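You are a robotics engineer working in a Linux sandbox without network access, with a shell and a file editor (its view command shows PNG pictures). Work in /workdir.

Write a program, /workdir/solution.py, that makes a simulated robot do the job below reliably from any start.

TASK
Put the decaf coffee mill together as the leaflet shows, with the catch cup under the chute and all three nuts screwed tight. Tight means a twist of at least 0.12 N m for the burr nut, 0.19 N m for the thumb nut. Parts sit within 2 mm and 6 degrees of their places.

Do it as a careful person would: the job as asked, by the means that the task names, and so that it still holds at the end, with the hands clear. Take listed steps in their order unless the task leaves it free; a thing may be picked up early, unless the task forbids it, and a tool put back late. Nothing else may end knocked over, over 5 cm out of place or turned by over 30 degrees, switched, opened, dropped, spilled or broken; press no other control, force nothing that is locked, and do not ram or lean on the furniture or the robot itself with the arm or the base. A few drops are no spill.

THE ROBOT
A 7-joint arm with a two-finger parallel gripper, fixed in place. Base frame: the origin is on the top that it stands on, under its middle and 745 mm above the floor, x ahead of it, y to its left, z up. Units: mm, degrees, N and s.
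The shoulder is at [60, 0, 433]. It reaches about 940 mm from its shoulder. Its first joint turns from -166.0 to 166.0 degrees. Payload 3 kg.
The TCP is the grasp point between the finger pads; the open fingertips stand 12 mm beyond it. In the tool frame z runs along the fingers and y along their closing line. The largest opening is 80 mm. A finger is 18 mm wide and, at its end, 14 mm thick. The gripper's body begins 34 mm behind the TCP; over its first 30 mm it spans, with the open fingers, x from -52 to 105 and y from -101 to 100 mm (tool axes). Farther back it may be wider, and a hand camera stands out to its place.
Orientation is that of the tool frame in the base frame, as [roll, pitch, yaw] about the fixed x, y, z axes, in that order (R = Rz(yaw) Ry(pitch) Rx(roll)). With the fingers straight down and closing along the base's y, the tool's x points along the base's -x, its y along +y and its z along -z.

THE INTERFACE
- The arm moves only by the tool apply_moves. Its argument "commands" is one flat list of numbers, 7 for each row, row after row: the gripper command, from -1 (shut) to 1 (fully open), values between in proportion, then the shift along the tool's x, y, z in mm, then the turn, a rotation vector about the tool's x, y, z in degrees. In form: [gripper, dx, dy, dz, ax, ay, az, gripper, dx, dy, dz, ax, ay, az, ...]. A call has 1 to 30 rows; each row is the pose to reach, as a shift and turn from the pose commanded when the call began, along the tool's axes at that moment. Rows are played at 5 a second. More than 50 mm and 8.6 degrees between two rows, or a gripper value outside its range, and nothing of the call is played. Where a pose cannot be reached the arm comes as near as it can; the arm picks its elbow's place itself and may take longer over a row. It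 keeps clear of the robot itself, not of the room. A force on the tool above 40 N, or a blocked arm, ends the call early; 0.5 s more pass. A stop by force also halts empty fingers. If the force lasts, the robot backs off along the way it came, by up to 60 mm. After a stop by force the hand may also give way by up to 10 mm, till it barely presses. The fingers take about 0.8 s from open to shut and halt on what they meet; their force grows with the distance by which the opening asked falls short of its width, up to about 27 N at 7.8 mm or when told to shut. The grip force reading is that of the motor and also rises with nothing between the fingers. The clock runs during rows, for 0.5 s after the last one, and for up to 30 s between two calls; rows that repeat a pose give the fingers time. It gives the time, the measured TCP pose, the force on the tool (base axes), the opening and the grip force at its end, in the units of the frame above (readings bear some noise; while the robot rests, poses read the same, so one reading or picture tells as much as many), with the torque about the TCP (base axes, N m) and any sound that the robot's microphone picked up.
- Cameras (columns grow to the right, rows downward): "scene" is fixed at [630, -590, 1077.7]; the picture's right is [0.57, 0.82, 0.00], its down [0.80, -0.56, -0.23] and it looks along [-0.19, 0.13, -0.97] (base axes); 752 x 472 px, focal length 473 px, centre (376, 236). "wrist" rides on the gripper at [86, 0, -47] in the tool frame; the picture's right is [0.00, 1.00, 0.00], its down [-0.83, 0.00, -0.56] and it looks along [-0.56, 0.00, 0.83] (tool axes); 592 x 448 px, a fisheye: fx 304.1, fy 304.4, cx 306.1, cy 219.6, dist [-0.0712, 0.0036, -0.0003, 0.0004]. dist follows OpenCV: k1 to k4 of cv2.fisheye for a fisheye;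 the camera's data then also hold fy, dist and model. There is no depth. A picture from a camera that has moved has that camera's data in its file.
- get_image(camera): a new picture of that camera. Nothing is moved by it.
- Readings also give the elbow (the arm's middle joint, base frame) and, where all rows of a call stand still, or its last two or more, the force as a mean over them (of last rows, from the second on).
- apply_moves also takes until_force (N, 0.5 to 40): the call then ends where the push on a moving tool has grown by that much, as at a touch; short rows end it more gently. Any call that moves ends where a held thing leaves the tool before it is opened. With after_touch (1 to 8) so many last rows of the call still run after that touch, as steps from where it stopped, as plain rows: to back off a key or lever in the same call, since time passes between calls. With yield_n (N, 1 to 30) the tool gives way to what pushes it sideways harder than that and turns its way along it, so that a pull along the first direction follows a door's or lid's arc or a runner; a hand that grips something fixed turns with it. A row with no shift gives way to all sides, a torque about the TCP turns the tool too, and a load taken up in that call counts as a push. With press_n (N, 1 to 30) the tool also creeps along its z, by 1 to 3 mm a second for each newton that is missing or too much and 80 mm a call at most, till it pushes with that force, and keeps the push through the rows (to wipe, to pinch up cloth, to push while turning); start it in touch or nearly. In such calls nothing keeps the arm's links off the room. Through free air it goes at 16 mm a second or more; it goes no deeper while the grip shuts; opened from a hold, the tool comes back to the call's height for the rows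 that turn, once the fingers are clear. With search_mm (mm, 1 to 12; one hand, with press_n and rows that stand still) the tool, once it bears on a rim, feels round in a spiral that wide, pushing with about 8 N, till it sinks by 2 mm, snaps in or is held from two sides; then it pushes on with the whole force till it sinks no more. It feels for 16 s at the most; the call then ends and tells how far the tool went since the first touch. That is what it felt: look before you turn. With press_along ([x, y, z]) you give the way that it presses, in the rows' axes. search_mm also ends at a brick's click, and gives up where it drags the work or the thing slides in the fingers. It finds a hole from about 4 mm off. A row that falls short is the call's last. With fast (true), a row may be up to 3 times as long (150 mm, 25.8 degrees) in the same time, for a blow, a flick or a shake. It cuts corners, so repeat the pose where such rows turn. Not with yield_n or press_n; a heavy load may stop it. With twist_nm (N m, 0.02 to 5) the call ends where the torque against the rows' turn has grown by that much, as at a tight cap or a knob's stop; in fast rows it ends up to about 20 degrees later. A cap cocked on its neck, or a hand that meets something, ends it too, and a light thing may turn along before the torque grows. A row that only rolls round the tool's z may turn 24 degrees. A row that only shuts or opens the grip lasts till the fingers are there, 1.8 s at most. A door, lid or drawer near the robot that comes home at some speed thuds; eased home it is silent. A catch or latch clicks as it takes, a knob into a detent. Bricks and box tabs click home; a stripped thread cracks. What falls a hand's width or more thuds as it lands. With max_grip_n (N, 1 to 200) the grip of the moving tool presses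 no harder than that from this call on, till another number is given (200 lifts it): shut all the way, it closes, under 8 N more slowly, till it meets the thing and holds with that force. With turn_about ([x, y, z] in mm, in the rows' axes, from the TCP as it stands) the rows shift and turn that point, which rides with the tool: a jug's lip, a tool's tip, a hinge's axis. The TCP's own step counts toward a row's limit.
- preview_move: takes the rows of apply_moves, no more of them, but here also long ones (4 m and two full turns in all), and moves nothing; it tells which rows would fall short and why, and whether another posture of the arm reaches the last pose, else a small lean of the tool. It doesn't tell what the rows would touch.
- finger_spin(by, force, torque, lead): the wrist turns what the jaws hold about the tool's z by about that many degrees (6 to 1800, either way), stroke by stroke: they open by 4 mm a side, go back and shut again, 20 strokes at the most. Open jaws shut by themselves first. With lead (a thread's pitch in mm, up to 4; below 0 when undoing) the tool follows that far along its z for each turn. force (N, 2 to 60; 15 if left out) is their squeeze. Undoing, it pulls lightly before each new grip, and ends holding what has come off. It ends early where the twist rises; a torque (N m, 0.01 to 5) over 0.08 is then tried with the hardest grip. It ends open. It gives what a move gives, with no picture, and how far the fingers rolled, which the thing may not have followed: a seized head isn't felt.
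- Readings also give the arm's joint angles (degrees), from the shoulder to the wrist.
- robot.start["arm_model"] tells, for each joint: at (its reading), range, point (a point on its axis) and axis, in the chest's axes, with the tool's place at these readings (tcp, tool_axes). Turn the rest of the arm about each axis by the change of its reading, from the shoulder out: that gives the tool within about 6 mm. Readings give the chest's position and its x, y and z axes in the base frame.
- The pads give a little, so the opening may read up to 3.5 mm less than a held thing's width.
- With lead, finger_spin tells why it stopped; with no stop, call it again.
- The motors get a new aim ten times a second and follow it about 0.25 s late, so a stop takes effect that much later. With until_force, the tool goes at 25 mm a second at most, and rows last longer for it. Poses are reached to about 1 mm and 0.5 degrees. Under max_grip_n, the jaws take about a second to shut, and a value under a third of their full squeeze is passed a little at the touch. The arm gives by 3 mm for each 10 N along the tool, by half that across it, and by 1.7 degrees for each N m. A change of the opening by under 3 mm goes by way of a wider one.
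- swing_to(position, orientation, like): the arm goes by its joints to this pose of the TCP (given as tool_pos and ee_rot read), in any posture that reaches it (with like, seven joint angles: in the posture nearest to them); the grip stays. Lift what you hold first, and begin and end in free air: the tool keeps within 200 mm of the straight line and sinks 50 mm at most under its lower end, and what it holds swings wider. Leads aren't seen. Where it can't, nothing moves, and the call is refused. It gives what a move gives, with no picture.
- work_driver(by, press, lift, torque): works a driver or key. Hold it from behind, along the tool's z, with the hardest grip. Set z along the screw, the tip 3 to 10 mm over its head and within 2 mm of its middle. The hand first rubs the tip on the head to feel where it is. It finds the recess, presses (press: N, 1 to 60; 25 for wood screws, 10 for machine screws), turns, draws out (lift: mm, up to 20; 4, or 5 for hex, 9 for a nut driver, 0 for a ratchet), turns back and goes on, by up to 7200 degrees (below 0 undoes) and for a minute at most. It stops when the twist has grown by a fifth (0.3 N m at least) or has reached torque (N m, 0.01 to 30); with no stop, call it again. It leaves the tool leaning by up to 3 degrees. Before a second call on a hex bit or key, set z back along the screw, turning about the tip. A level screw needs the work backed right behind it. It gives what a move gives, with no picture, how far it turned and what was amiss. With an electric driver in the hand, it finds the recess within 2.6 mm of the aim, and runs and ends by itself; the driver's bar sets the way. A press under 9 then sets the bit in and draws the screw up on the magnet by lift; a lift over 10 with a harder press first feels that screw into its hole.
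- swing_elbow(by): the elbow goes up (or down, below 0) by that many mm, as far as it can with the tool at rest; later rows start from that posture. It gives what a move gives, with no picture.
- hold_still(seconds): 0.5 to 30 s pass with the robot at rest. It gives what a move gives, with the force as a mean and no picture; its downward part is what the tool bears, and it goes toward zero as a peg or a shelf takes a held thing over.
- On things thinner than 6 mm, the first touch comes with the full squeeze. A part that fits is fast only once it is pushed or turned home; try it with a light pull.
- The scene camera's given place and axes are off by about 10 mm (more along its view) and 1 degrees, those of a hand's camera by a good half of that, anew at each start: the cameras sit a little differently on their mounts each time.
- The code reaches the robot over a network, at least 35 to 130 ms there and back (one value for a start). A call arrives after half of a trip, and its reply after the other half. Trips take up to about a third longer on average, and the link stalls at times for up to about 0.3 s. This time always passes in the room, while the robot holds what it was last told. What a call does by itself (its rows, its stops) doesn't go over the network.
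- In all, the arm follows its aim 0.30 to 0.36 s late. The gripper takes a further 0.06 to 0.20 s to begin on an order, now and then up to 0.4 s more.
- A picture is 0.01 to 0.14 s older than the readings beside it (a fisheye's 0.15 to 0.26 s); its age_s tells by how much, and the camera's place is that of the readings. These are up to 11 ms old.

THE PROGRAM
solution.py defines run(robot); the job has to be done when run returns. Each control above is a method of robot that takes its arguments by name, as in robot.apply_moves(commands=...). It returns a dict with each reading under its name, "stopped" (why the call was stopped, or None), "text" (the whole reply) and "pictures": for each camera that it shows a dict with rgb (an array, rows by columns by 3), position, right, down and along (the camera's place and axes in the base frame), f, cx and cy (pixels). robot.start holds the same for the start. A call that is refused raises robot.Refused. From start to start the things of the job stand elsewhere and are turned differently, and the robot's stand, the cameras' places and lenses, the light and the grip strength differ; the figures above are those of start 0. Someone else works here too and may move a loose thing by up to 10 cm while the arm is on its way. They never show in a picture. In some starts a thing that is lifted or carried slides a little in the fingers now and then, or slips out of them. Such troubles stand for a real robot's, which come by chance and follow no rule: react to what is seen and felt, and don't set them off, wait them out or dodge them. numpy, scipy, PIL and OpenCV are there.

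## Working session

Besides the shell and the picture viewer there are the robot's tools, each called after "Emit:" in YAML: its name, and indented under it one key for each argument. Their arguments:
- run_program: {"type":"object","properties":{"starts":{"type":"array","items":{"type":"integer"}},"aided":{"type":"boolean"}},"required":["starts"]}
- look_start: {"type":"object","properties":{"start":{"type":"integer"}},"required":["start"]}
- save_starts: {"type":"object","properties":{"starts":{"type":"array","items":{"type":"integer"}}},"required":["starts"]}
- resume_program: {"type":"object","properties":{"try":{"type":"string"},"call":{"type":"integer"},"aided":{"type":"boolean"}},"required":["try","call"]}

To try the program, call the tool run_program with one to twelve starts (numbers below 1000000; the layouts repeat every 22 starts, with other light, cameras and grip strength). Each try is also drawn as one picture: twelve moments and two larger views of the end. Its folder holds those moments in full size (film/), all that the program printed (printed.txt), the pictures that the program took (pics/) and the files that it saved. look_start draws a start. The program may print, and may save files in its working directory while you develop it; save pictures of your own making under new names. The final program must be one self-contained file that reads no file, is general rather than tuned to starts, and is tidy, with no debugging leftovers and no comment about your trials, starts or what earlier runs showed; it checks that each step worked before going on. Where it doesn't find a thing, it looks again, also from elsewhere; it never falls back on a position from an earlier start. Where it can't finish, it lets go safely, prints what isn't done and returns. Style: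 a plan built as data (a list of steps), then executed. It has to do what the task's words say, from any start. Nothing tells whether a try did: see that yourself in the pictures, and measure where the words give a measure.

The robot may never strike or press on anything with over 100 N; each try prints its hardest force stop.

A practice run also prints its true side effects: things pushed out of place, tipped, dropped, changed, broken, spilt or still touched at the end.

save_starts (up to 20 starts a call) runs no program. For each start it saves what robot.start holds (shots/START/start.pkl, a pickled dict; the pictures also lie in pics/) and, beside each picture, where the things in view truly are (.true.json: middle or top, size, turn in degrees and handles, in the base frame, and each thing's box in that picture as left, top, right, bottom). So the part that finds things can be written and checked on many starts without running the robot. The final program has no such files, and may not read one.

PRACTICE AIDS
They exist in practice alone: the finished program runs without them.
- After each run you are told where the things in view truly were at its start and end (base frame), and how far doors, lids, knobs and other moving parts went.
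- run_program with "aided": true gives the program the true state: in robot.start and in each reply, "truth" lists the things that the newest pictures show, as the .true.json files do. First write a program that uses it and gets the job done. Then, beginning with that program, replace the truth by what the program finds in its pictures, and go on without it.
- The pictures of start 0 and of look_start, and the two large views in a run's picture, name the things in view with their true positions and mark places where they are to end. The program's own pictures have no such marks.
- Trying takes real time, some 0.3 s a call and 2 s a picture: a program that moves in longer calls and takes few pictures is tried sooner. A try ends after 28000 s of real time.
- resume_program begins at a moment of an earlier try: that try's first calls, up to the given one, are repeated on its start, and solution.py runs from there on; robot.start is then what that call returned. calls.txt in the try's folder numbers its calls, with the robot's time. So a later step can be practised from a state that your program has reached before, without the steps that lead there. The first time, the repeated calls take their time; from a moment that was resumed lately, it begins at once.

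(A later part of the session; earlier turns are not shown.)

```bash
cd /workdir; cat src/g_cell.py
```

```text
# ---------------------------------------------------------------------------------------------
# The workplace: what stands where, and how to get about in it
# ---------------------------------------------------------------------------------------------

class Workplace:
    """Knows the bodies around the arm, and takes the hand and its camera safely among them."""

    TRAVEL_GAP = 22

    def __init__(self, robot):
        self.arm = Arm(robot)
        self.kinematics = Kinematics(robot.start)
        self.mount = np.eye(4)
        self.mill = None
        self.table = Body([Box((-2000, -2000, -100), (2000, 2000, 0))])
        self.trunk = Body(ROBOT_TRUNK)
        self.fixed = [Body(ROBOT_PLATE)]
        self.unseen = 270
        self.loose, self.built = [], []
        self.load = None
        self.refused, self.tried = [], []
        self.random = np.random.default_rng(0)

    def obstacles(self, but=()):
        bodies = [self.table, self.trunk] + self.fixed + self.built + self.loose
        return [body for body in bodies if body not in but]

    def screens(self, but=()):
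        return [body for body in [self.trunk] + self.fixed + self.built + self.loose if body not in but]

    def arm_gap(self, joints, obstacles=None):
        """The least gap round the links. They stay over the table and the robot's own plate, since
        walls may stand anywhere else."""
        balls, radii = self.kinematics.balls(joints), self.kinematics.ball_radii
        outer = self.kinematics.ball_links >= 5
        gap = self.trunk.clearance(balls[:, outer].reshape(-1, 3), np.tile(radii[outer], len(balls)), 30) + 8
        obstacles = [body for body in obstacles or self.obstacles() if body is not self.trunk]
        gap = clearance(obstacles, np.eye(4), balls.reshape(-1, 3), np.tile(radii, len(balls)), gap)
        if self.mill is not None:
            corners = into(self.mill, skin(ROBOT_PLATE[:1], 500))[:, :2]
            low, high = np.minimum(corners.min(axis=0), (-700, -600)), np.maximum(corners.max(axis=0), (640, 350))
            local = into(self.mill, balls)[..., :2]
            gap = min(gap, np.min(np.minimum(local - low, high - local).min(axis=2) - radii))
        return gap

    def travel_balls(self):
        points, radii = hand_balls(self.arm.opening, 10)
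        if self.load is not None:
            held = carry(self.load.frame, skin(self.load.solids, 10))
            points, radii = np.vstack([points, held]), np.r_[radii, np.ones(len(held))]
        return points, radii

    def swing_toll(self, start, end, balls, gap):
        """What a swing costs beyond its length: infinitely much if it is not free, and a good deal
        if it takes a load over the catch cup or toward the table's edge."""
        count = int(np.abs((end - start) * (1, 1, 0.6, 1, 0.5, 0.5, 0.25)).sum() / 1.5) + 3
        path = np.linspace(start, end, count)
        tools = self.kinematics.tools(path)
        places = tools[:, :3, 3]
        abroad = np.minimum(norm((places - places[0])[:, :2]), norm((places - places[-1])[:, :2])) > 40
        if (norm(places - np.linspace(places[0], places[-1], count)).max() > 130
                or np.any(lowest(tools[abroad], balls[0]) < self.unseen)
                or places[:, 2].min() < places[[0, -1], 2].min() - 25
                or self.arm_gap(path[1:]) <= 0
                or clearance(self.obstacles(), tools[1:], *balls, gap) < gap):
            return np.inf
        if self.load is None:
            return 0
        x, y, _ = into(self.mill, places).T
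        return 150 * np.any(np.hypot(x, y - CUP_Y)[abroad] < 55) + 4 * max(min(y[0], y[-1], -200) - y.min(), 0)

    def waypoints(self, joints):
        """Postures over the given one, and nearer to the middle of the arm's reach."""
        tool = self.kinematics.tools(joints)[0]
        out = (tool[:3, 3] - self.kinematics.points[0]) * (1, 1, 0)
        upright = aligning(tool[:3, 2], -Z)[:3, :3] @ tool[:3, :3]
        leans = [tool[:3, :3]] + [upright] * int(angle_between(tool[:3, 2], -Z) > 10)
        heights = [tool[2, 3] + 40] + [z for z in (170, 230, 290, 370) if z > tool[2, 3] + 60]
        inward, reached = self.kinematics.solve([
            pose((*(tool[:3, 3] + share * (520 - norm(out)) * unit(out))[:2], z), axes)
            for z in heights for share in (0.2, 0.5, 1) for axes in leans])
        over, close = self.kinematics.refine(np.array([pose(up * Z) @ tool for up in (30, 70, 120, 180, 250)]), joints)
        raised = joints - [(aside, back, 0, bend, 0, 0, 0) for back in (8, 18, 30)
                           for aside, bend in ((0, 0), (0, 15), (back, 5), (-back, 5))]
        return np.vstack([inward[reached], over[close], raised[raised[:, 3] > 36]])

    def route(self, goal, joints, gap):
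        """The poses and postures of a short way to the goal that keeps the gap. A load goes low."""
        ends = [self.arm.joints, joints]
        nodes = np.vstack(ends + [self.waypoints(posture) for posture in ends + [np.mean(ends, axis=0)]])
        tools = np.array([self.arm.tool, goal, *self.kinematics.tools(nodes[2:])])
        balls = self.travel_balls()
        gaps = [max(clearance(self.obstacles(), tool, *balls, gap + 4) - 4, -2) for tool in tools]
        cost = 25 + norm((nodes[:, None] - nodes) * (1, 1, 1, 1, 0.6, 0.6, 0.4))
        if self.load is not None:
            _, y, z = into(self.mill, tools[:, :3, 3]).T
            cost += z / 4 + 2 * np.maximum(-200 - y, 0)
        cost[:, [k for k in range(2, len(nodes)) if gaps[k] < 0.7 * gap or self.arm_gap(nodes[k]) < 5]] = np.inf
        for start, end in self.refused:
            cost[np.ix_(norm(nodes - start) < 10, norm(nodes - end) < 10)] = np.inf
        unknown = np.ones(cost.shape, bool)
        for impatience in range(600):
            total, before = dijkstra(cost + impatience * unknown, indices=0, return_predecessors=True)
            if np.isinf(total[1]):
                break
            way = [1]
            while way[0]:
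                way.insert(0, before[way[0]])
            unchecked = [leg for leg in zip(way, way[1:]) if unknown[leg]]
            if not unchecked:
                return [(tools[k], nodes[k]) for k in way[1:]]
            a, b = unchecked[0]
            cost[a, b] += self.swing_toll(nodes[a], nodes[b], balls, min(gaps[a], gaps[b]))
            unknown[a, b] = False
        return None

    def swing(self, goal, joints):
        """Goes straight by the joints, with a load in short stages. Tells whether the robot took them."""
        way = np.abs(joints - self.arm.joints) * (0.3, 1, 1, 1, 1, 2, 0.3)
        path = np.linspace(self.arm.joints, joints, 2 + (self.load is not None) * int(way.max() / 25))
        for tool, posture in zip([*self.kinematics.tools(path)[1:-1], goal], path[1:]):
            try:
                self.arm.swing(tool, posture)
            except Trouble:
                self.refused.append((self.arm.joints, joints))
                return False
            if self.arm.stopped:
                raise Trouble(f"the arm was stopped on its way: {self.arm.stopped}")
        return True

    def rise_clear(self):
        """Lifts the hand straight up if it is close to something, and gains room that way."""
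        balls, tools = self.travel_balls(), [pose(up * Z) @ self.arm.aim for up in range(0, 64, 8)]
        gaps = np.array([clearance(self.obstacles(), tool, *balls, 5) for tool in tools])
        if gaps.argmax() and gaps[:gaps.argmax()].min() > gaps[0] - 1.5:
            self.arm.line(tools[gaps.argmax()], 8, until_force=10)

    def travel(self, goal, joints):
        """Takes the tool to the goal, by another way where the robot refuses one."""
        self.rise_clear()
        for _ in range(8):
            route = self.route(goal, joints, self.TRAVEL_GAP) or self.route(goal, joints, self.TRAVEL_GAP / 2)
            if route is None:
                break
            if all(self.swing(*stop) for stop in route):
                return
        raise Trouble("there is no free way for the arm")

    def view(self):
        view = View(self.arm.picture(), self.mount, self.arm.opening)
        self.arm.agree_with(view)
        return view

    def look_at(self, target, distance, earlier=(), slant=15, but=(), roll_apart=0):
        """A picture of the target from about that distance and slant, from another side than the
        earlier views."""
        options = list(itertools.product((1, 1.25, 1.6, 2.1), (0, 15, 30, 45), range(0, 360, 30), range(0, 360, 45)))
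        far, lean, side, roll = np.array([o for o in options if o[1] or not o[2]], float).T
        back = np.sin(np.radians(lean))[:, None] * heading(side) + np.cos(np.radians(lean))[:, None] * Z
        right = unit(np.cross(heading(roll), back))
        cameras = np.tile(np.eye(4), (len(far), 1, 1))
        cameras[:, :3] = np.stack([right, np.cross(right, back), -back, target + distance * far[:, None] * back], 2)
        tools = cameras @ inverse(HAND_CAMERA)
        balls = self.travel_balls()
        joints, reached = self.kinematics.solve(tools)
        reached &= lowest(tools, balls[0]) > self.unseen + 10
        cost = (4 * (far - 1) + np.abs(lean - slant) / 30 + (angle_between(tools[:, :3, 2], -Z) / 45) ** 2
                + self.kinematics.strain(joints) + norm(joints - self.arm.joints) / 200)
        for view in earlier:
            cost += 4 * np.maximum(1 - angle_between(back, view.eye - target) / 40, 0)
            if roll_apart:
                cost += 3 * np.maximum(1 - angle_between(right, view.frame[:3, 0]) / roll_apart, 0)
        tries = 0
        for k in sorted(np.flatnonzero(reached), key=cost.__getitem__):
            if (any(body.hides(cameras[k, :3, 3], target[None])[0] for body in self.screens(but))
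                    or clearance(self.obstacles(), tools[k], *balls, 30) < 28 or self.arm_gap(joints[k]) < 15):
                continue
            try:
                self.travel(tools[k], joints[k])
                return self.view()
            except Trouble:
                tries += 1
                if tries == 4:
                    break
        return None

    def look_round(self, target, distance, count, slant, but=(), roll_apart=0):
        """Pictures of the target from several sides."""
        views = []
        for _ in range(count):
            views += filter(None, [self.look_at(target, distance, views, slant, but, roll_apart)])
        return views

    def find_fixtures(self):
        """Finds the board with the mill and the leaflet, and how the hand camera sits."""
        overview = [View(picture) for picture in self.arm.robot.start["pictures"].values()]
        board = find_board(overview)
        for side in (0, 50, -50, 100, -100):
            if board is None:
                overview += filter(None, [self.look_at(500 * heading(side), 450), View(self.arm.picture("scene"))])
                board = find_board(overview)
        if board is None:
            raise Trouble("the parts board was not found")
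        views = []
        for x in (-200, 0, 200):
            views += filter(None, [self.look_at(carry(board, (x, 0, 0)), 430, views[-1:], roll_apart=60)])
        board = find_board(overview + views)
        if board is None or not views:
            raise Trouble("the parts board could not be looked at")
        self.mill, self.mount = calibrate(views, find_mill(views, board), self.mount)
        self.fixed += [Body(BOARD, self.mill), Body(PEGS + RESTS, self.mill), Body(MILL + SWITCH, self.mill)]
        for x in (-250, 50):
            views += filter(None, [self.look_at(carry(self.mill, (x, 170, 100)), 380, slant=25)])
        score, leaflet = find_leaflet(views, self.mill)
        behind = Body([Box((-520, 130, 0), (100, 400, 270))], self.mill)
        self.fixed.append(Body(LEAFLET_STAND, leaflet) if score > 0.3 else behind)
        self.unseen = 95
        close = self.look_round(carry(self.mill, (0, -10, 140)), 190, 4, 30, self.fixed, 90)
        self.mill, self.mount = calibrate(views + close, self.mill, self.mount)
        if edge_score(close, Body(MILL, self.mill))[0] < 0.3:
            raise Trouble("the mill was not found")
        self.fixed[1:4] = [Body(body.solids, self.mill) for body in self.fixed[1:4]]
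        return views + close

    def survey(self, aside=0):
        """Pictures of the whole board and the table round it."""
        stations = [(x, -190) for x in around(360, 180)] + [(x, 70) for x in (400, 270, 130, -130, -270, -400)]
        shift = aside * heading(self.random.uniform(0, 360))
        views = [self.look_at(carry(self.mill, (x, y, 30)) + shift, 240, slant=10) for x, y in stations + [(0, 120)]]
        return list(filter(None, views))


class Finder:
    """Keeps track of the loose parts."""

    def __init__(self, workplace):
        self.workplace = workplace
        self.table = None
        self.last_seen = None        # where the latest part was when it was lost sight of

    def take_stock(self):
        views = self.workplace.find_fixtures() + self.workplace.survey()
        self.table = find_table(views, self.workplace.mill)
        self.search(views, self.workplace.mill[:3, 3], 520)

    def missing(self):
        kinds = list(STOCK)
        for part in self.workplace.loose + self.workplace.built:
            kinds.remove(part.kind)
        return kinds

    def search(self, views, centre, half):
        """Looks for the missing parts round a place, and closely at whatever else stands there."""
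        workplace, mill = self.workplace, self.workplace.mill
        if not views:
            return
        x, y, _ = into(mill, centre)
        area = (x - half, max(y - half, into(mill, self.table.frame[:3, 3])[1]), 6), (x + half, min(y + half, 300), 96)
        covered = [body for body in workplace.screens() if body.frame is not mill] + [Body(MILL[2:] + SWITCH, mill)]
        places = raised_places(views, mill, area, self.table, [Body(BOARD + PEGS + RESTS + MILL[:2], mill)], covered)
        spots = [Spot(place, views, workplace.screens()) for place in places[:3 * len(self.missing()) + 5]]
        workplace.loose += identify(spots, self.missing(), SURE)
        for spot in spots:
            if self.missing() and not any(covers(part, spot.place) for part in workplace.loose):
                close = Spot(spot.place, workplace.look_round(spot.place, 170, 3, 30), workplace.screens())
                workplace.loose += identify([close], self.missing(), LIKELY)

    def examine(self, part):
        """Looks closely at a loose part and returns it as it lies now, or None if it is gone."""
        workplace, kind = self.workplace, part.kind
        views = workplace.look_round(part.middle, 120 + kind.reach, 3, 35, [part])
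        workplace.loose.remove(part)
        self.last_seen = part.middle
        spot = Spot(part.middle, views, workplace.screens())
        if not spot.views:
            return None
        tries = [spot.settled(part), spot.settled(spot.slid(part.turned(turn(X, 180)), 3, 1))]
        tries[0].score += 0.05
        for tier in range(3):
            if best_of(tries).score < SURE or not best_of(tries).rests_level():
                tries.append(spot.search(kind, likely_tilts(kind, tier), 16))
        found = best_of(tries)
        if found.score < LIKELY:
            return None
        workplace.loose.insert(0, found)
        return found

    def find(self, kind):
        """A loose part of that kind, freshly examined."""
        for _ in range(4):
            if kind in self.missing():
                self.recover()
            part = next((part for part in self.workplace.loose if part.kind is kind), None)
            found = part and self.examine(part)
            if found:
                return found
        raise Trouble(f"the {kind.name} was not found")

    def recover(self):
        """Looks for the missing parts near where one was last seen, and then everywhere."""
        workplace = self.workplace
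        if self.missing() and self.last_seen is not None:
            centre, self.last_seen = self.last_seen * (1, 1, 0) + 25 * Z, None
            self.search(workplace.look_round(centre, 250, 4, 25, workplace.screens()), centre, 150)
        if self.missing():
            self.recount()

    def recount(self):
        """Looks everywhere anew, and forgets the parts that are no longer where they were."""
        workplace = self.workplace
        views = workplace.survey(60) + workplace.look_round(carry(workplace.mill, (0, 0, 40)), 330, 4, 35, workplace.screens())
        for part in list(workplace.loose):
            spot = Spot(part.middle, views, workplace.screens([part]))
            if spot.views and spot.settled(part).score < LIKELY:
                workplace.loose.remove(part)
        self.search(views, workplace.mill[:3, 3], 620)
```

```bash
cd /workdir; cat src/h_grasp.py
```

```text
# ---------------------------------------------------------------------------------------------
# Choosing how to take a part
# ---------------------------------------------------------------------------------------------

YAWS = [turn(Z, yaw) for yaw in range(0, 360, 30)]
LEANS = [turn(X, 180) @ turn(Y, lean) for lean in range(-25, 51, 5)]


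@dataclass(eq=False)
class Hold:
    """A way to hold a part: the tool's pose in the part's frame."""
    tool: np.ndarray
    width: float
    lean: float
    coaxial: bool
    cost: float


@dataclass
class Access:
    """How the hand gets to a part: its poses from the grip outward, and the posture at the last."""
    way: np.ndarray
    joints: np.ndarray
    opening: float
    held: np.ndarray         # the part's pose in the shut hand
    cost: float


def pad_contact(tool, band):
    """The length along which the pads touch the band."""
    line = into(tool, np.arange(band.low + 0.25, band.high, 0.5)[:, None] * Z)
    return 0.5 * np.sum((np.abs(line[:, 0]) <= 9) & (np.abs(line[:, 2] - 3) <= 9))


@functools.cache
def holds(kind):
    """All ways to hold a part; the firmer, the cheaper."""
    found, bulk = [], [Body(kind.solids + list(kind.extras))]
    for rank, band in enumerate(kind.bands):
        span = band.high - band.low
        leans = around(90 if kind.reversible else 180, 15 if len(band.spins) > 1 else 5)
        asides = around(7, 3.5) if band.width < 30 else [0]
        heights = np.arange(band.low - 7.5, band.high + 8, np.clip(span // 3 / 2, 1.5, 4))
        for spin, shift, lean, aside, height in itertools.product(band.spins, band.shifts, leans, asides, heights):
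            tool = pose((0.93 * aside, 0, height)) @ turn(X, 180) @ turn(Y, lean) @ pose(-3 * Z)
            contact = pad_contact(tool, band)
            tool = pose(shift * X) @ turn(Z, spin) @ tool
            if contact >= min(4.5, span) and clearance(bulk, tool, *hand_balls(band.width + 3, 4), 1) > 0.3:
                cost = (8 / min(contact, 15) + np.hypot(height - kind.balance, 2 * shift) / 80 + (aside / 7) ** 2
                        + abs(lean) / 200 + rank)
                found.append(Hold(tool, band.width, lean, not lean and not aside, cost))
    return found + [hold for hold in end_holds(kind) if clearance(bulk, hold.tool, *hand_balls(hold.width + 3, 4), 1) > 0.3]


def end_holds(kind):
    """The ways to hold a round part that lies on its side by its two ends."""
    if kind.keyed or kind.height > 70:
        return []
    radius = min(norm(kind.skin[np.abs(kind.skin[:, 2] - end) < 0.1, :2]).max() for end in (0, kind.height))
    return [Hold(pose(kind.middle) @ turn(X, side) @ pose((0, 0, depth - radius)), round(kind.height), 90, False, cost)
            for side in (-90, 90) for depth, cost in ((3, 3), (0, 3.3), (-3, 3.6))]


def likenesses(part):
    """The poses at which the part would be the same as it is."""
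    kind = part.kind
    if not kind.keyed and 3 < part.tilt < 177:
        part = part.turned(turn(Z, bearing(part.frame[2])))
    return np.array([part.frame @ pose(kind.middle) @ turn(X, flip) @ turn(Z, spin) @ pose(-kind.middle)
                     for spin in range(0, 360, kind.period if kind.keyed else 15)
                     for flip in ((0, 180) if kind.reversible else (0,))])


def awkwardness(tools):
    """Grows as the fingers point less straight down, and as they close less level."""
    slant, roll = angle_between(tools[..., :3, 2], -Z), np.abs(angle_between(tools[..., :3, 1], Z) - 90)
    return np.where((slant < 62) & (roll < 30), (slant / 45) ** 2 + (roll / 25) ** 2, np.inf)


class Planner:
    """Finds holds for a part, and straight ways of access that are free and within the arm's reach."""

    def __init__(self, workplace, part, obstacles=None):
        self.workplace, self.kinematics, self.part = workplace, workplace.kinematics, part
        self.obstacles = obstacles or workplace.obstacles([part])
        self.frames = likenesses(part)

    def pick(self, hold, limit=np.inf):
        """The best access for taking the part. From the mill it has to rise over the posts."""
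        bottom = lowest(self.frames[:1], self.part.kind.hull)[0]
        return self.access(self.frames, hold, max(POST_TOP + 10 - bottom, 45) if bottom > 100 else 45, True, limit)

    def access(self, frames, hold, rise, picking, limit=np.inf):
        """The best access for that hold, with the part at any of the frames."""
        tools = frames @ hold.tool
        points, radii = hand_balls(hold.width + 5, 12)
        costs = awkwardness(tools)
        keep = np.flatnonzero((costs < limit) & (lowest(tools, points) > 1))
        keep = [k for k in keep if clearance(self.obstacles, tools[k], points, radii, 1) > 0]
        if not keep:
            return None
        frames, tools, best = frames[keep], tools[keep], None
        joints, reached = self.kinematics.solve(tools)
        costs = costs[keep] + self.kinematics.strain(joints) + sum(norm(joints - tried) < 30 for tried in self.workplace.tried)
        for k in sorted(np.flatnonzero(reached), key=costs.__getitem__):
            if costs[k] >= limit:
                break
            ways = [Z] + [-tools[k, :3, 2]] * int(picking and tools[k, 2, 2] > -0.99)
            for (way, detour), play in itertools.product(zip(ways, (0, 0.3)), (16, 7) if picking else (9, 5)):
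                found = self.approach(self.part if picking else Part(self.part.kind, frames[k]), tools[k], joints[k],
                                      rise * way, min(hold.width + play, 80))
                if found is not None:
                    found.cost += costs[k] + detour + 0.5 * (play < 8)
                    if found.cost < limit:
                        best, limit = found, found.cost
                    break
        return best

    def approach(self, part, tool, joints, way, opening):
        """The access along that way, if it is free."""
        balls = hand_balls(opening, 4)
        if clearance(self.obstacles, tool, *balls, 1) < 0.3:
            return None
        shifts = np.array([pose(share * way) for share in np.linspace(0, 1, int(norm(way) / 9) + 2)])
        beside = [body for body in self.obstacles if body is not self.workplace.table and body.solids is not BOARD]
        room = clearance(beside, shifts @ tool, *balls, 10)
        if room < 0.3 or clearance([part], shifts[1:] @ tool, *balls, 1) < 0.3:
            return None
        if part is self.part and (clearance(beside, shifts[-1] @ tool, *balls, 10) < 6
                                  or clearance(beside, shifts[1:] @ part.frame, part.kind.skin, 0, 1) < -1.5):
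            return None
        postures, reached = self.kinematics.refine(shifts[[0, -1]] @ tool, joints)
        if (not reached.all() or np.ptp(postures, axis=0).max() > 40 or self.workplace.arm_gap(postures, self.obstacles) < 3
                or room < 4 and clearance(beside, shifts @ tool, hand_skin(3), 0, 3) < 3):
            return None
        return Access(shifts @ tool, postures[1], opening, inverse(tool) @ part.frame, 0.8 * (1 - room / 10) ** 2)

    def cheapest(self, options):
        """The best of the options, each a hold with the frames at which the part may be put, how
        far the hand rises there and what that costs: the hold, the access to take and that to put."""
        best, limit, picks = None, np.inf, {}
        bounds = [(awkwardness(self.frames @ hold.tool).min(), awkwardness(goals @ hold.tool).min(), hold.cost + cost)
                  for hold, goals, _, cost in options]
        for k in np.argsort([sum(bound) for bound in bounds]):
            (hold, goals, rise, _), cost = options[k], bounds[k][2]
            if sum(bounds[k]) >= limit:
                break
            if hold not in picks:
                picks[hold] = self.pick(hold, limit - hold.cost)
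            pick = picks[hold]
            put = pick and self.access(goals, hold, rise, False, limit - cost - pick.cost)
            if put:
                best, limit = (hold, pick, put), cost + pick.cost + put.cost - 0.15
            limit -= 0.01
        return best

    def likely_holds(self):
        return [hold for hold in holds(self.part.kind) if awkwardness(self.frames @ hold.tool).min() < np.inf]

    def within_reach(self):
        return any(self.pick(hold, 3.5) for hold in sorted(self.likely_holds(), key=lambda hold: hold.cost))

    def direct(self, seat, rise, screwed):
        """How to take the part straight to its seat. A nut needs room for the hand to turn there."""
        goals = likenesses(seat)
        usable = [hold for hold in self.likely_holds() if abs(hold.lean) <= 60 and (hold.coaxial or not screwed)]
        if screwed:
            usable = [hold for hold in usable
                      if clearance(self.obstacles, goals @ hold.tool, *hand_balls(hold.width + 15, 4), 2) > 1]
        return self.cheapest([(hold, goals, rise, 0) for hold in usable])

    def parking_places(self):
        """Poses at the three roomiest places on the board."""
        others = [body for body in self.workplace.screens([self.part]) if body.solids is not BOARD]
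        local = lattice(around(300, 20), around(100, 20), [0]).reshape(-1, 3)
        places = carry(self.workplace.mill, local + BOARD_MIDDLE + BOARD_TOP * Z)
        room = np.minimum([clearance(others, pose(place), np.array([8 * Z, 70 * Z]), 0, 110) for place in places],
                          (BOARD_HALF - np.abs(local))[:, :2].min(axis=1))
        merit = (room - np.abs(norm(places) - 540) / 8 - norm(places - self.part.middle) / 30
                 - 1e3 * (room < self.part.reach + 12))
        chosen = []
        for _ in range(3):
            place = places[merit.argmax()]
            chosen += [pose(place) @ yaw for yaw in YAWS]
            merit[norm(places - place) < 70] = -np.inf
        return np.array(chosen)

    def parkings(self, hold):
        """The options for setting the part down; the more upright it ends, the cheaper."""
        kind, options = self.part.kind, []
        for leaning in LEANS:
            frame = leaning @ inverse(hold.tool)
            tilt = angle_between(frame[:3, 2], Z)
            rest = kind.comes_to_rest(tilt)
            if abs(tilt - rest) < (22 if 90 in kind.rests else 65):
                frame = pose(-carry(frame, kind.middle) * (1, 1, 0) - lowest(frame[None], kind.hull) * Z) @ frame
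                wrong = min(rest, 180 - rest) if kind.reversible else rest
                options.append((hold, self.parking_places @ frame, 45, wrong / 4 + abs(tilt - rest) / 4))
        return sorted(options, key=lambda option: option[3])

    def by_parking(self):
        """How to take the part to where it can be taken better."""
        return self.cheapest([option for hold in self.likely_holds() for option in self.parkings(hold)[:3]])

    def parking(self):
        """The access for setting the part down as the hand holds it now, or None."""
        arm = self.workplace.arm
        hold = Hold(inverse(self.part.frame) @ arm.tool, round(arm.opening + 1), 0, False, 0)
        return next(filter(None, (self.access(frames, hold, rise, False) for _, frames, rise, _ in self.parkings(hold))), None)


class Nook:
    """Searches for a way to take a part out of a tight spot. The hand may come askew and off centre:
    the fingers push the part into their hold as they shut."""

    CELL, FAR = 3, 30

    def __init__(self, workplace, part, obstacles, least):
        self.workplace, self.part, self.obstacles, self.least = workplace, part, obstacles, least
        round_from_above = not part.kind.keyed and not 20 < part.tilt < 160
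        # The play of the hand's skew, roll and lean and of its shifts aside, up and ahead, and their prices.
        self.play = np.array([45, 15, 3, 26, 1, 0.27 * part.kind.bands[0].width * round_from_above])
        self.prices = np.array([2 * (not round_from_above), 3, 0, 2.5, 0, 4])
        self.random = workplace.random
        self.corner = part.middle * (1, 1, 0) - (240, 240, 6)
        self.distances = np.full((161, 161, 113), self.FAR, np.float32)
        for body in obstacles:
            for solid in body.solids:
                self.enter(body, solid)
        frames = likenesses(part)
        self.holds, tools = zip(*[(hold, tool) for hold in holds(part.kind)
                                  for tool in (frames @ hold.tool)[awkwardness(frames @ hold.tool) < np.inf]])
        self.tools, self.costs = np.array(tools), np.array([hold.cost for hold in self.holds])
        self.kinship = KDTree((self.tools[:, :3] * (20, 60, 20, 1)).reshape(-1, 12))

    def enter(self, body, solid):
        """Enters a solid in the grid of distances."""
        cells = (carry(body.frame, skin([solid], solid.reach / 4)) - self.corner) / self.CELL
        low, high = np.clip([cells.min(axis=0) - 11, cells.max(axis=0) + 12], 0, self.distances.shape).astype(int)
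        for row in range(low[0], high[0]) if np.all(high > low) else ():
            slab = self.distances[row, low[1]:high[1], low[2]:high[2]]
            points = self.corner + self.CELL * lattice([row], *map(np.arange, low[1:], high[1:])).reshape(-1, 3)
            np.minimum(slab, solid.distance(into(body.frame, points)).reshape(slab.shape), out=slab)

    def distance(self, frames, points):
        cells = (points @ frames[:, :3, :3].transpose(0, 2, 1) + frames[:, None, :3, 3] - self.corner) / self.CELL
        return ndimage.map_coordinates(self.distances, np.moveaxis(cells, -1, 0), order=1, mode="nearest").min(axis=1)

    def hand_gaps(self, tools, openings, step):
        """How much room the hand has at each pose. The fingers need less than its body."""
        finger = skin(fingers(0)[:3], max(step / 2, 4)) + np.reshape(openings, (-1, 1, 1)) / 2 * Y
        tips = self.distance(tools, np.concatenate([finger, finger * (1, -1, 1)], axis=1))
        return np.minimum(self.distance(tools, hand_skin(step)), np.minimum(4 * tips - 1, tips + 11))

    def arm_gaps(self, joints, reached):
        return np.array([self.workplace.arm_gap(posture, self.obstacles) + 2.5 if good else -self.FAR
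                         for posture, good in zip(joints, reached)])

    def grips(self, picks, play):
        """For holds with some play: the tool's poses, the openings and where the part is pushed to."""
        tools, (skew, roll, lean, aside, up, ahead) = self.tools[picks], (play * self.play).T[..., None]
        pads, closing = tools[:, :3, 3] + 6 * tools[:, :3, 2], tools[:, :3, 1]
        push = motions(skew * Z, pads, 0) @ motions(0 * pads, pads, aside * closing * (1, 1, 0))
        shifts = up * Z + ahead * tools[:, 2:3, 2] ** 2 * tools[:, :3, 0]
        tools = push @ motions(roll * np.cross(closing, Z) + lean * closing, pads, shifts) @ tools
        local = (carry(self.part.frame, self.part.kind.hull) - tools[:, None, :3, 3]) @ tools[:, :3, :3]
        openings = 5 + 2 * np.max(np.abs(local[..., 1]) * (np.abs(local[..., 0]) < 13) * (local[..., 2] < 16), axis=1)
        return tools, np.maximum(openings, [self.holds[k].width + 5 for k in picks]), push @ self.part.frame

    def rate(self, picks, play, step):
        tools, openings, pushed = self.grips(picks, play)
        return np.min([self.hand_gaps(tools, openings, step), np.where(openings > 80, 78 - openings, 11),
                       self.hand_gaps(tools, [self.holds[k].width for k in picks], 60) + 3,
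                       10 * self.distance(pose(1.5 * Z) @ pushed, self.part.kind.hull) + 11], axis=0)

    def best_grips(self):
        """Breeds holds with play toward the most room, and returns the best of them."""
        picks = self.random.integers(len(self.tools), size=60000)
        play = self.random.uniform(-1, 1, (len(picks), 6)) * self.random.choice((0.2, 1), (len(picks), 6))
        for spread in (0.3, 0.2, 0.15, 0.12, 0.1, 0.08, 0.06, 0.05, 0.04, 0.03, 0):
            for step, count in ((50, 1500), (12, 200), (3, 200)):
                batches = np.array_split(np.arange(len(picks)), 20)
                gaps = np.concatenate([self.rate(picks[batch], play[batch], step) for batch in batches])
                keep = self.fittest(picks, play, gaps, count)
                picks, play, gaps = picks[keep], play[keep], gaps[keep]
            gaps = np.minimum(gaps, self.arm_gaps(*self.workplace.kinematics.solve(self.grips(picks, play)[0])))
            keep = self.fittest(picks, play, gaps, 40)
            if not spread:
                return [(picks[[k]], play[[k]], gaps[k]) for k in keep if gaps[k] > self.least]
            akin = self.kinship.query(self.kinship.data[picks[keep]], 40)[1].T.ravel()
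            picks, play = np.r_[np.tile(picks[keep], 20), akin % len(self.tools)], np.tile(play[keep], (60, 1))
            play[len(keep):] += self.random.normal(0, spread, play[len(keep):].shape) * (0.4, 1, 2, 0.6, 2, 2)
            play = np.clip(play, -1, 1)

    def fittest(self, picks, play, gaps, count):
        return np.argsort(3 * self.costs[picks] + np.abs(play) @ self.prices - gaps - 4 * np.minimum(gaps - 4.5, 0))[:count]

    def step_out(self, tool, joints, opening, held):
        """The best small step upward: the gap, the tool's pose and the posture after it."""
        astride = clearance([self.part], tool, *hand_balls(opening, 4), 9) < 8
        closing, best = tool[:3, 1], np.array([Z, 0 * Z])
        for spread in (0.8, 0.3):
            trials = best + self.random.normal(0, spread, (300, 2, 3)) * np.linspace(0, 1.5, 300)[:, None, None]
            shifts, turns = trials.transpose(1, 0, 2)
            shifts[:, 2] = np.maximum(shifts[:, 2], 0.5)
            if astride:
                shifts, turns = shifts - np.outer(shifts @ closing, closing), turns[:, :1] * closing
            tools = motions(1.2 * turns, tool[:3, 3], 7 * unit(shifts)) @ tool
            merits = 2 * unit(shifts)[:, 2] - 0.3 * norm(turns)
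            load = 5 * self.distance(tools @ held, self.part.kind.hull) + 3
            keep = np.argsort(-merits - np.minimum(self.hand_gaps(tools, opening, 12), load))[:25]
            postures, reached = self.workplace.kinematics.refine(tools[keep], joints)
            gaps = np.min([self.hand_gaps(tools[keep], opening, 3), load[keep], self.arm_gaps(postures, reached)], axis=0)
            k = np.argmax(gaps + merits[keep])
            best = trials[keep[k]]
        return gaps[k], tools[keep[k]], postures[k]

    def way_out(self, tool, opening, held):
        """Small steps from the tool's pose out into free air, and the posture there."""
        way, joints = [tool], self.workplace.kinematics.solve(tool)[0][0]
        while len(way) < 30:
            gap, tool, joints = self.step_out(tool, joints, opening, held)
            if gap < self.least:
                break
            way.append(tool)
            if gap > 23 and len(way) > 6:
                return np.array(way), joints
        return None

    def access(self):
        """A hold with its access, or None."""
        for picks, play, gap in self.best_grips()[::4]:
            (tool,), (opening,), _ = self.grips(picks, play)
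            held = inverse(self.tools[picks[0]]) @ self.part.frame
            out = self.way_out(tool, opening, held)
            if out is not None:
                return self.holds[picks[0]], Access(*out, opening, held, -gap)
        return None
```

```bash
cd /workdir; cat src/i_hands.py src/j_plan.py
```

```text
# ---------------------------------------------------------------------------------------------
# Handling the parts
# ---------------------------------------------------------------------------------------------

class Assembler:
    """Carries out the steps, and checks each by touch and sight."""

    ATTEMPTS = 12
    HOVER = 18           # the height over its entry at which a part is looked at
    SQUEEZE, TOUCH, PUSH, PULL = 26, 5, 8, 14        # N
    PITCH, TWIST_RESERVE = 1.25, 0.08                # mm a turn, N m

    def __init__(self, robot):
        self.workplace = Workplace(robot)
        self.arm, self.finder = self.workplace.arm, Finder(self.workplace)

    def seat(self, step):
        return Part(step.kind, self.workplace.mill @ pose(step.seat))

    def holding(self):
        lost = self.arm.opening < 8 or "left the tool" in (self.arm.stopped or "")
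        return self.workplace.load is not None and not lost

    def prepare(self, plan):
        """Finds the parts, and fetches out those that the growing mill would shut in."""
        workplace, finder = self.workplace, self.finder

        @functools.cache
        def shut_in(part):
            earlier = itertools.takewhile(lambda step: step.kind is not part.kind, plan)
            obstacles = workplace.obstacles(workplace.loose) + [self.seat(step) for step in earlier]
            return not Planner(workplace, part, obstacles).within_reach()

        finder.take_stock()
        for _ in range(self.ATTEMPTS):
            finder.recover()
            part = next(filter(shut_in, reversed(workplace.loose)), None)
            if part is None:
                break
            with self.attempt():
                self.rearrange(finder.examine(part))

    def carry_out(self, step):
        workplace, finder, seat, part = self.workplace, self.finder, self.seat(step), None
        workplace.tried.clear()
        for _ in range(self.ATTEMPTS):
            part = part or finder.find(step.kind)
            finder.last_seen, fastened = None, not step.twist
            way = Planner(workplace, part).direct(seat, step.entry - step.seat[2] + self.HOVER, step.twist > 0)
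            with self.attempt():
                if way is None:
                    self.rearrange(part)
                elif step.twist and norm(part.middle - seat.middle) < step.thread + 2:
                    self.take(part, *way[:2], screwed_on=True)
                    self.set_down()
                else:
                    self.take(part, *way[:2])
                    self.put_on(step, way[2])
                    fastened = True
            part = None
            if finder.last_seen is not None and norm((finder.last_seen - seat.middle)[:2]) < 30:
                part = self.look_at_seat(step, [workplace.view()])
            if part and fastened and self.sits(part, step):
                workplace.built.append(seat)
                finder.last_seen = None
                return
            workplace.loose[:0] = filter(None, [part])
        raise Trouble(f"the {step.kind.name} could not be put on")

    @contextlib.contextmanager
    def attempt(self):
        """After a trouble in it, the hand is emptied so that the work can go on."""
        try:
            yield
        except Trouble as trouble:
            print("Trouble:", trouble)
            self.empty_hand()

    def rearrange(self, part, clear_way=True):
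        """Sets the part down where it can be taken better, or else a neighbour that is in the way."""
        workplace = self.workplace
        if part is None:
            return
        way = Planner(workplace, part).by_parking() or Nook(workplace, part, workplace.obstacles([part]), 3).access()
        if way is None:
            way = Nook(workplace, part, workplace.obstacles(workplace.loose), 0).access()
            if way is None:
                raise Trouble(f"the {part.kind.name} can't be taken")
            gaps = {other: clearance([other], way[1].way, *hand_balls(way[1].opening, 4), 30)
                    for other in workplace.loose if other is not part}
            gaps = {other: min(gap, workplace.arm_gap(way[1].joints, [other])) for other, gap in gaps.items()}
            if min(gaps.values(), default=0) < 0:
                if not clear_way:
                    raise Trouble(f"the {part.kind.name} is hemmed in")
                self.rearrange(self.finder.examine(min(gaps, key=gaps.get)), False)
                return
        self.take(part, *way[:2], slack=80)
        self.set_down()

    def take(self, part, hold, pick, slack=3.5, screwed_on=False):
        """Grips and lifts the part. The grip may be wider or narrower than planned by `slack`."""
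        workplace, arm, name = self.workplace, self.arm, part.kind.name
        workplace.tried.append(pick.joints)
        arm.grip(pick.opening)
        workplace.travel(pick.way[-1], pick.joints)
        if len(pick.way) > 7:
            self.reach_in(pick.way[6:], name)
        seen = part.fitted([workplace.view()], screens=workplace.screens([part]), stiffness=(30, 30, 1e5, 1e5, 1e5, 30))
        if seen.score < 0.55 * min(part.score, 1):
            raise Trouble(f"the {name} is no longer where it was")
        way = pose(seen.middle - part.middle) @ pick.way
        self.reach_in(way, name)
        arm.grip(0, self.SQUEEZE)
        if abs(arm.opening - hold.width + 1) > slack or not 8 < arm.opening < pick.opening - 1:
            arm.grip(pick.opening)
            self.back_out(way)
            raise Trouble(f"the fingers missed the {name}")
        workplace.loose.remove(part)
        workplace.load = Part(part.kind, nudge(offset(arm.tool, way[0]) * (1, 0, 1, 0, 1, 0)) @ pick.held)
        if screwed_on:
            self.unscrew()
            way = np.array([pose(up * Z) @ arm.aim for up in range(0, 40, 8)])
        arm.follow(way[1:], until_force=self.PULL)
        if arm.stopped and self.holding():
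            self.let_go(pick.opening)
            self.back_out(way)
            raise Trouble(f"the {name} did not come along")
        self.look_in_hand()

    def reach_in(self, way, name):
        """Follows the way to its first pose, and backs out if the hand meets something before that."""
        arm = self.arm
        arm.follow(way[norm(way[:, :3, 3] - arm.tool[:3, 3]).argmin()::-1], until_force=self.TOUCH)
        if arm.stopped and norm(offset(arm.tool, way[0])[:3]) > 2:
            self.back_out(way)
            raise Trouble(f"the hand met something on its way to the {name}")

    def back_out(self, way):
        self.arm.follow(way[norm(way[:, :3, 3] - self.arm.tool[:3, 3]).argmin():])

    def look_in_hand(self):
        """Finds how the part sits in the fingers now. Returns the picture."""
        workplace, kind = self.workplace, self.workplace.load.kind
        view = workplace.view()
        if not self.holding():
            raise Trouble(f"the {kind.name} slipped out of the fingers")
        seen = as_held(view, Part(kind, self.arm.tool @ workplace.load.frame), self.arm.tool)
        workplace.load = Part(kind, inverse(self.arm.tool) @ seen.frame)
        return view

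    def put_on(self, step, put):
        workplace, arm, name = self.workplace, self.arm, step.kind.name
        workplace.tried.append(put.joints)
        workplace.travel(put.way[-1], put.joints)
        for _ in range(3):
            view = self.look_in_hand()
            planned, load = put.way[0] @ put.held, Part(step.kind, put.way[0] @ workplace.load.frame)
            frame = min(likenesses(load), key=lambda frame: norm(offset(frame, planned)[3:]))
            held = inverse(put.way[0]) @ frame
            if angle_between(frame[:3, 2], Z) > (3 if step.twist else 8) or step.twist and abs(held[0, 3]) > 2:
                raise Trouble(f"the {name} sits askew in the fingers")
            shift = level_shift(view, Body(MILL, workplace.mill), workplace.built + [Part(step.kind, arm.tool @ held)])
            upright = planned if step.kind.keyed else aligning(frame[:3, 2], Z) @ frame
            goal = pose(carry(workplace.mill, step.seat) + shift + step.thread * Z, upright[:3, :3])
            if self.let_down(goal @ inverse(held), step.entry - step.seat[2] - step.thread):
                break
            arm.rise(put.way[-1, 2, 3] - arm.aim[2, 3])
        else:
            raise Trouble(f"the {name} does not go down to its seat")
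        try:
            workplace.load, self.finder.last_seen = None, goal[:3, 3]
            if step.twist:
                self.screw(step)
            else:
                arm.grip(put.opening)
        finally:
            arm.rise(put.way[-1, 2, 3] - arm.aim[2, 3])

    def let_down(self, goal, depth):
        """Lowers the tool to the goal, feeling for the way where the part bears on a rim. Tells
        whether it got there with the part."""
        arm = self.arm
        arm.line(pose((depth + 3) * Z) @ goal, 4, until_force=self.TOUCH)
        for feel in (True, True, False):
            arm.line(pose((goal[2, 3] - 4 - arm.aim[2, 3]) * Z) @ arm.aim, 2, until_force=self.TOUCH)
            if arm.tool[2, 3] - goal[2, 3] < 2.2 or not self.holding():
                return self.holding()
            if feel:
                arm.press_down(self.PUSH, search_mm=4)
                arm.rise(0.3 * max(arm.force[2], 0))
        return False

    def screw(self, step):
        for _ in range(7):
            self.arm.spin(900, self.PITCH, step.twist + self.TWIST_RESERVE)
            if self.arm.stopped and "torque asked" in self.arm.stopped:
                return
        raise Trouble(f"the {step.kind.name} does not get tight")

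    def unscrew(self):
        """Undoes the nut in the fingers until it comes off."""
        width = self.arm.opening
        for _ in range(5):
            self.arm.spin(-900, -self.PITCH, 0.5)
            if self.arm.opening < width + 2:
                break
        self.arm.grip(0, self.SQUEEZE)

    def sits(self, part, step, slack=0):
        miss = part.middle - self.seat(step).middle
        return norm(miss[:2]) < step.play + slack and abs(miss[2]) < 2 + slack and part.tilt < 4 + slack

    def look_at_seat(self, step, views):
        """The step's part as it sits at or over its seat, or None. In doubt, it looks from more sides."""
        workplace, seat = self.workplace, self.seat(step)
        shifts = np.arange(-2, step.entry - step.seat[2] + 3, 0.5)[:, None] * Z
        for last in (False, True):
            if last:
                workplace.loose.append(seat.moved(pose(shifts[-1])))
                views = views + workplace.look_round(seat.middle, 160, 3, 40, workplace.screens())
                workplace.loose.pop()
            scores = edge_score(views, seat, shifts, screens=workplace.screens()) - norm(shifts) / 500
            seen = seat.moved(pose(shifts[scores.argmax()])).fitted(
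                views, screens=workplace.screens(), stiffness=(100, 100, 3, 30, 30, 3))
            if seen.score > 0.55 and (last or self.sits(seen, step)):
                return seen
        return None

    def still_holds(self, step):
        """Looks whether the part of a finished step still sits at its place."""
        workplace, seat = self.workplace, self.seat(step)
        views = workplace.look_round(seat.middle, 170, 2, 35, [part for part in workplace.built if part.kind is step.kind])
        workplace.built = [part for part in workplace.built if norm(part.middle - seat.middle) > 0.1]
        seen = self.look_at_seat(step, views + [workplace.view()] * (not views))
        sits = seen is not None and self.sits(seen, step, 0.8)
        (workplace.built if sits else workplace.loose).append(seat)
        return sits

    def set_down(self):
        """Sets the held part down at a roomy place on the board."""
        workplace, arm, load = self.workplace, self.arm, self.workplace.load
        put = Planner(workplace, Part(load.kind, arm.tool @ load.frame)).parking()
        if put is None:
            raise Trouble(f"there is no room to set the {load.kind.name} down")
        workplace.tried.append(put.joints)
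        workplace.travel(put.way[-1], put.joints)
        self.look_in_hand()
        arm.line(pose(15 * Z) @ put.way[0], 5, until_force=3)
        if not arm.stopped:
            arm.line(pose(-6 * Z) @ put.way[0], 1, until_force=3)
        self.let_go(put.opening)
        arm.line(put.way[-1], 5)

    def let_go(self, opening):
        workplace, arm = self.workplace, self.arm
        part = Part(workplace.load.kind, arm.tool @ workplace.load.frame)
        arm.grip(opening)
        workplace.load, self.finder.last_seen = None, part.middle
        workplace.loose.insert(0, part)

    def empty_hand(self):
        """Sets down what the hand still holds: on the board, or else right below."""
        workplace, arm = self.workplace, self.arm
        for _ in range(3):
            arm.rest(1)
            if self.holding():
                with contextlib.suppress(Trouble):
                    self.set_down()
        if self.holding():
            start = arm.aim
            arm.line(pose(-start[2, 3] * Z) @ start, until_force=3)
            self.let_go(arm.opening + 8)
            arm.line(start)
        elif workplace.load is not None:
            workplace.load, self.finder.last_seen = None, arm.tool[:3, 3]

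    def withdraw(self):
        """Takes the hand clear of the work."""
        if self.workplace.mill is not None:
            with contextlib.suppress(Trouble):
                self.workplace.look_at(carry(self.workplace.mill, (0, -40, 150)), 330, slant=30, but=self.workplace.screens())


# ---------------------------------------------------------------------------------------------
# The plan
# ---------------------------------------------------------------------------------------------

@dataclass
class Step:
    """One part to put on. Places and heights are in the mill's frame."""
    words: str
    kind: Kind
    seat: tuple          # where the middle of its underside belongs
    entry: float         # the height from which its underside is let down slowly
    play: float = 2      # how far aside of its seat it may be seen
    thread: float = 0    # for a nut: how far it is screwed down
    twist: float = 0     # and how tight it has to be, in N m


PLAN = [
    Step("set the catch cup into its ring", CUP, (0, CUP_Y, 27), 30, play=1.3),
    Step("slide the sweeper wheel onto the shaft", SWEEPER, (0, 0, 126), SHAFT_TOP),
    Step("slide the cone burr onto the shaft", CONE, (0, 0, 142), SHAFT_TOP),
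    Step("screw the burr nut onto the shaft", BURR_NUT, (0, 0, 162.2), SHAFT_TOP, thread=8, twist=0.12),
    Step("set the burr chamber on, its chute over the cup", CHAMBER, (0, 0, DECK_TOP), 178),
    Step("set the ring burr into the chamber", RING, (0, 0, 144), 178),
    Step("slide a spring onto the left post", SPRING, (-POST_X, 0, DECK_TOP), POST_TOP),
    Step("slide a spring onto the right post", SPRING, (POST_X, 0, DECK_TOP), POST_TOP),
    Step("slide the bridge plate onto both posts", PLATE, (0, 0, 166), POST_TOP),
    Step("screw a thumb nut onto the left post", THUMB_NUT, (-POST_X, 0, 174), POST_TOP, thread=8, twist=0.19),
    Step("screw a thumb nut onto the right post", THUMB_NUT, (POST_X, 0, 174), POST_TOP, thread=8, twist=0.19),
    Step("set the hopper into the bridge plate", HOPPER, (0, 0, 167), 188),
    Step("put the lid on the hopper", LID, (0, 0, 239), 247),
]


def run(robot):
    assembler, to_do = Assembler(robot), list(PLAN)
    try:
        assembler.prepare(PLAN)
        for _ in range(2):
            while to_do:
                assembler.carry_out(to_do[0])
                print("Done:", to_do.pop(0).words)
            to_do = [step for step in PLAN if step.kind in (CUP, LID) and not assembler.still_holds(step)]
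            if not to_do:
                break
    except Trouble as trouble:
        print("Stopped:", trouble)
    assembler.withdraw()
    for step in to_do:
        print("Not done:", step.words)
```

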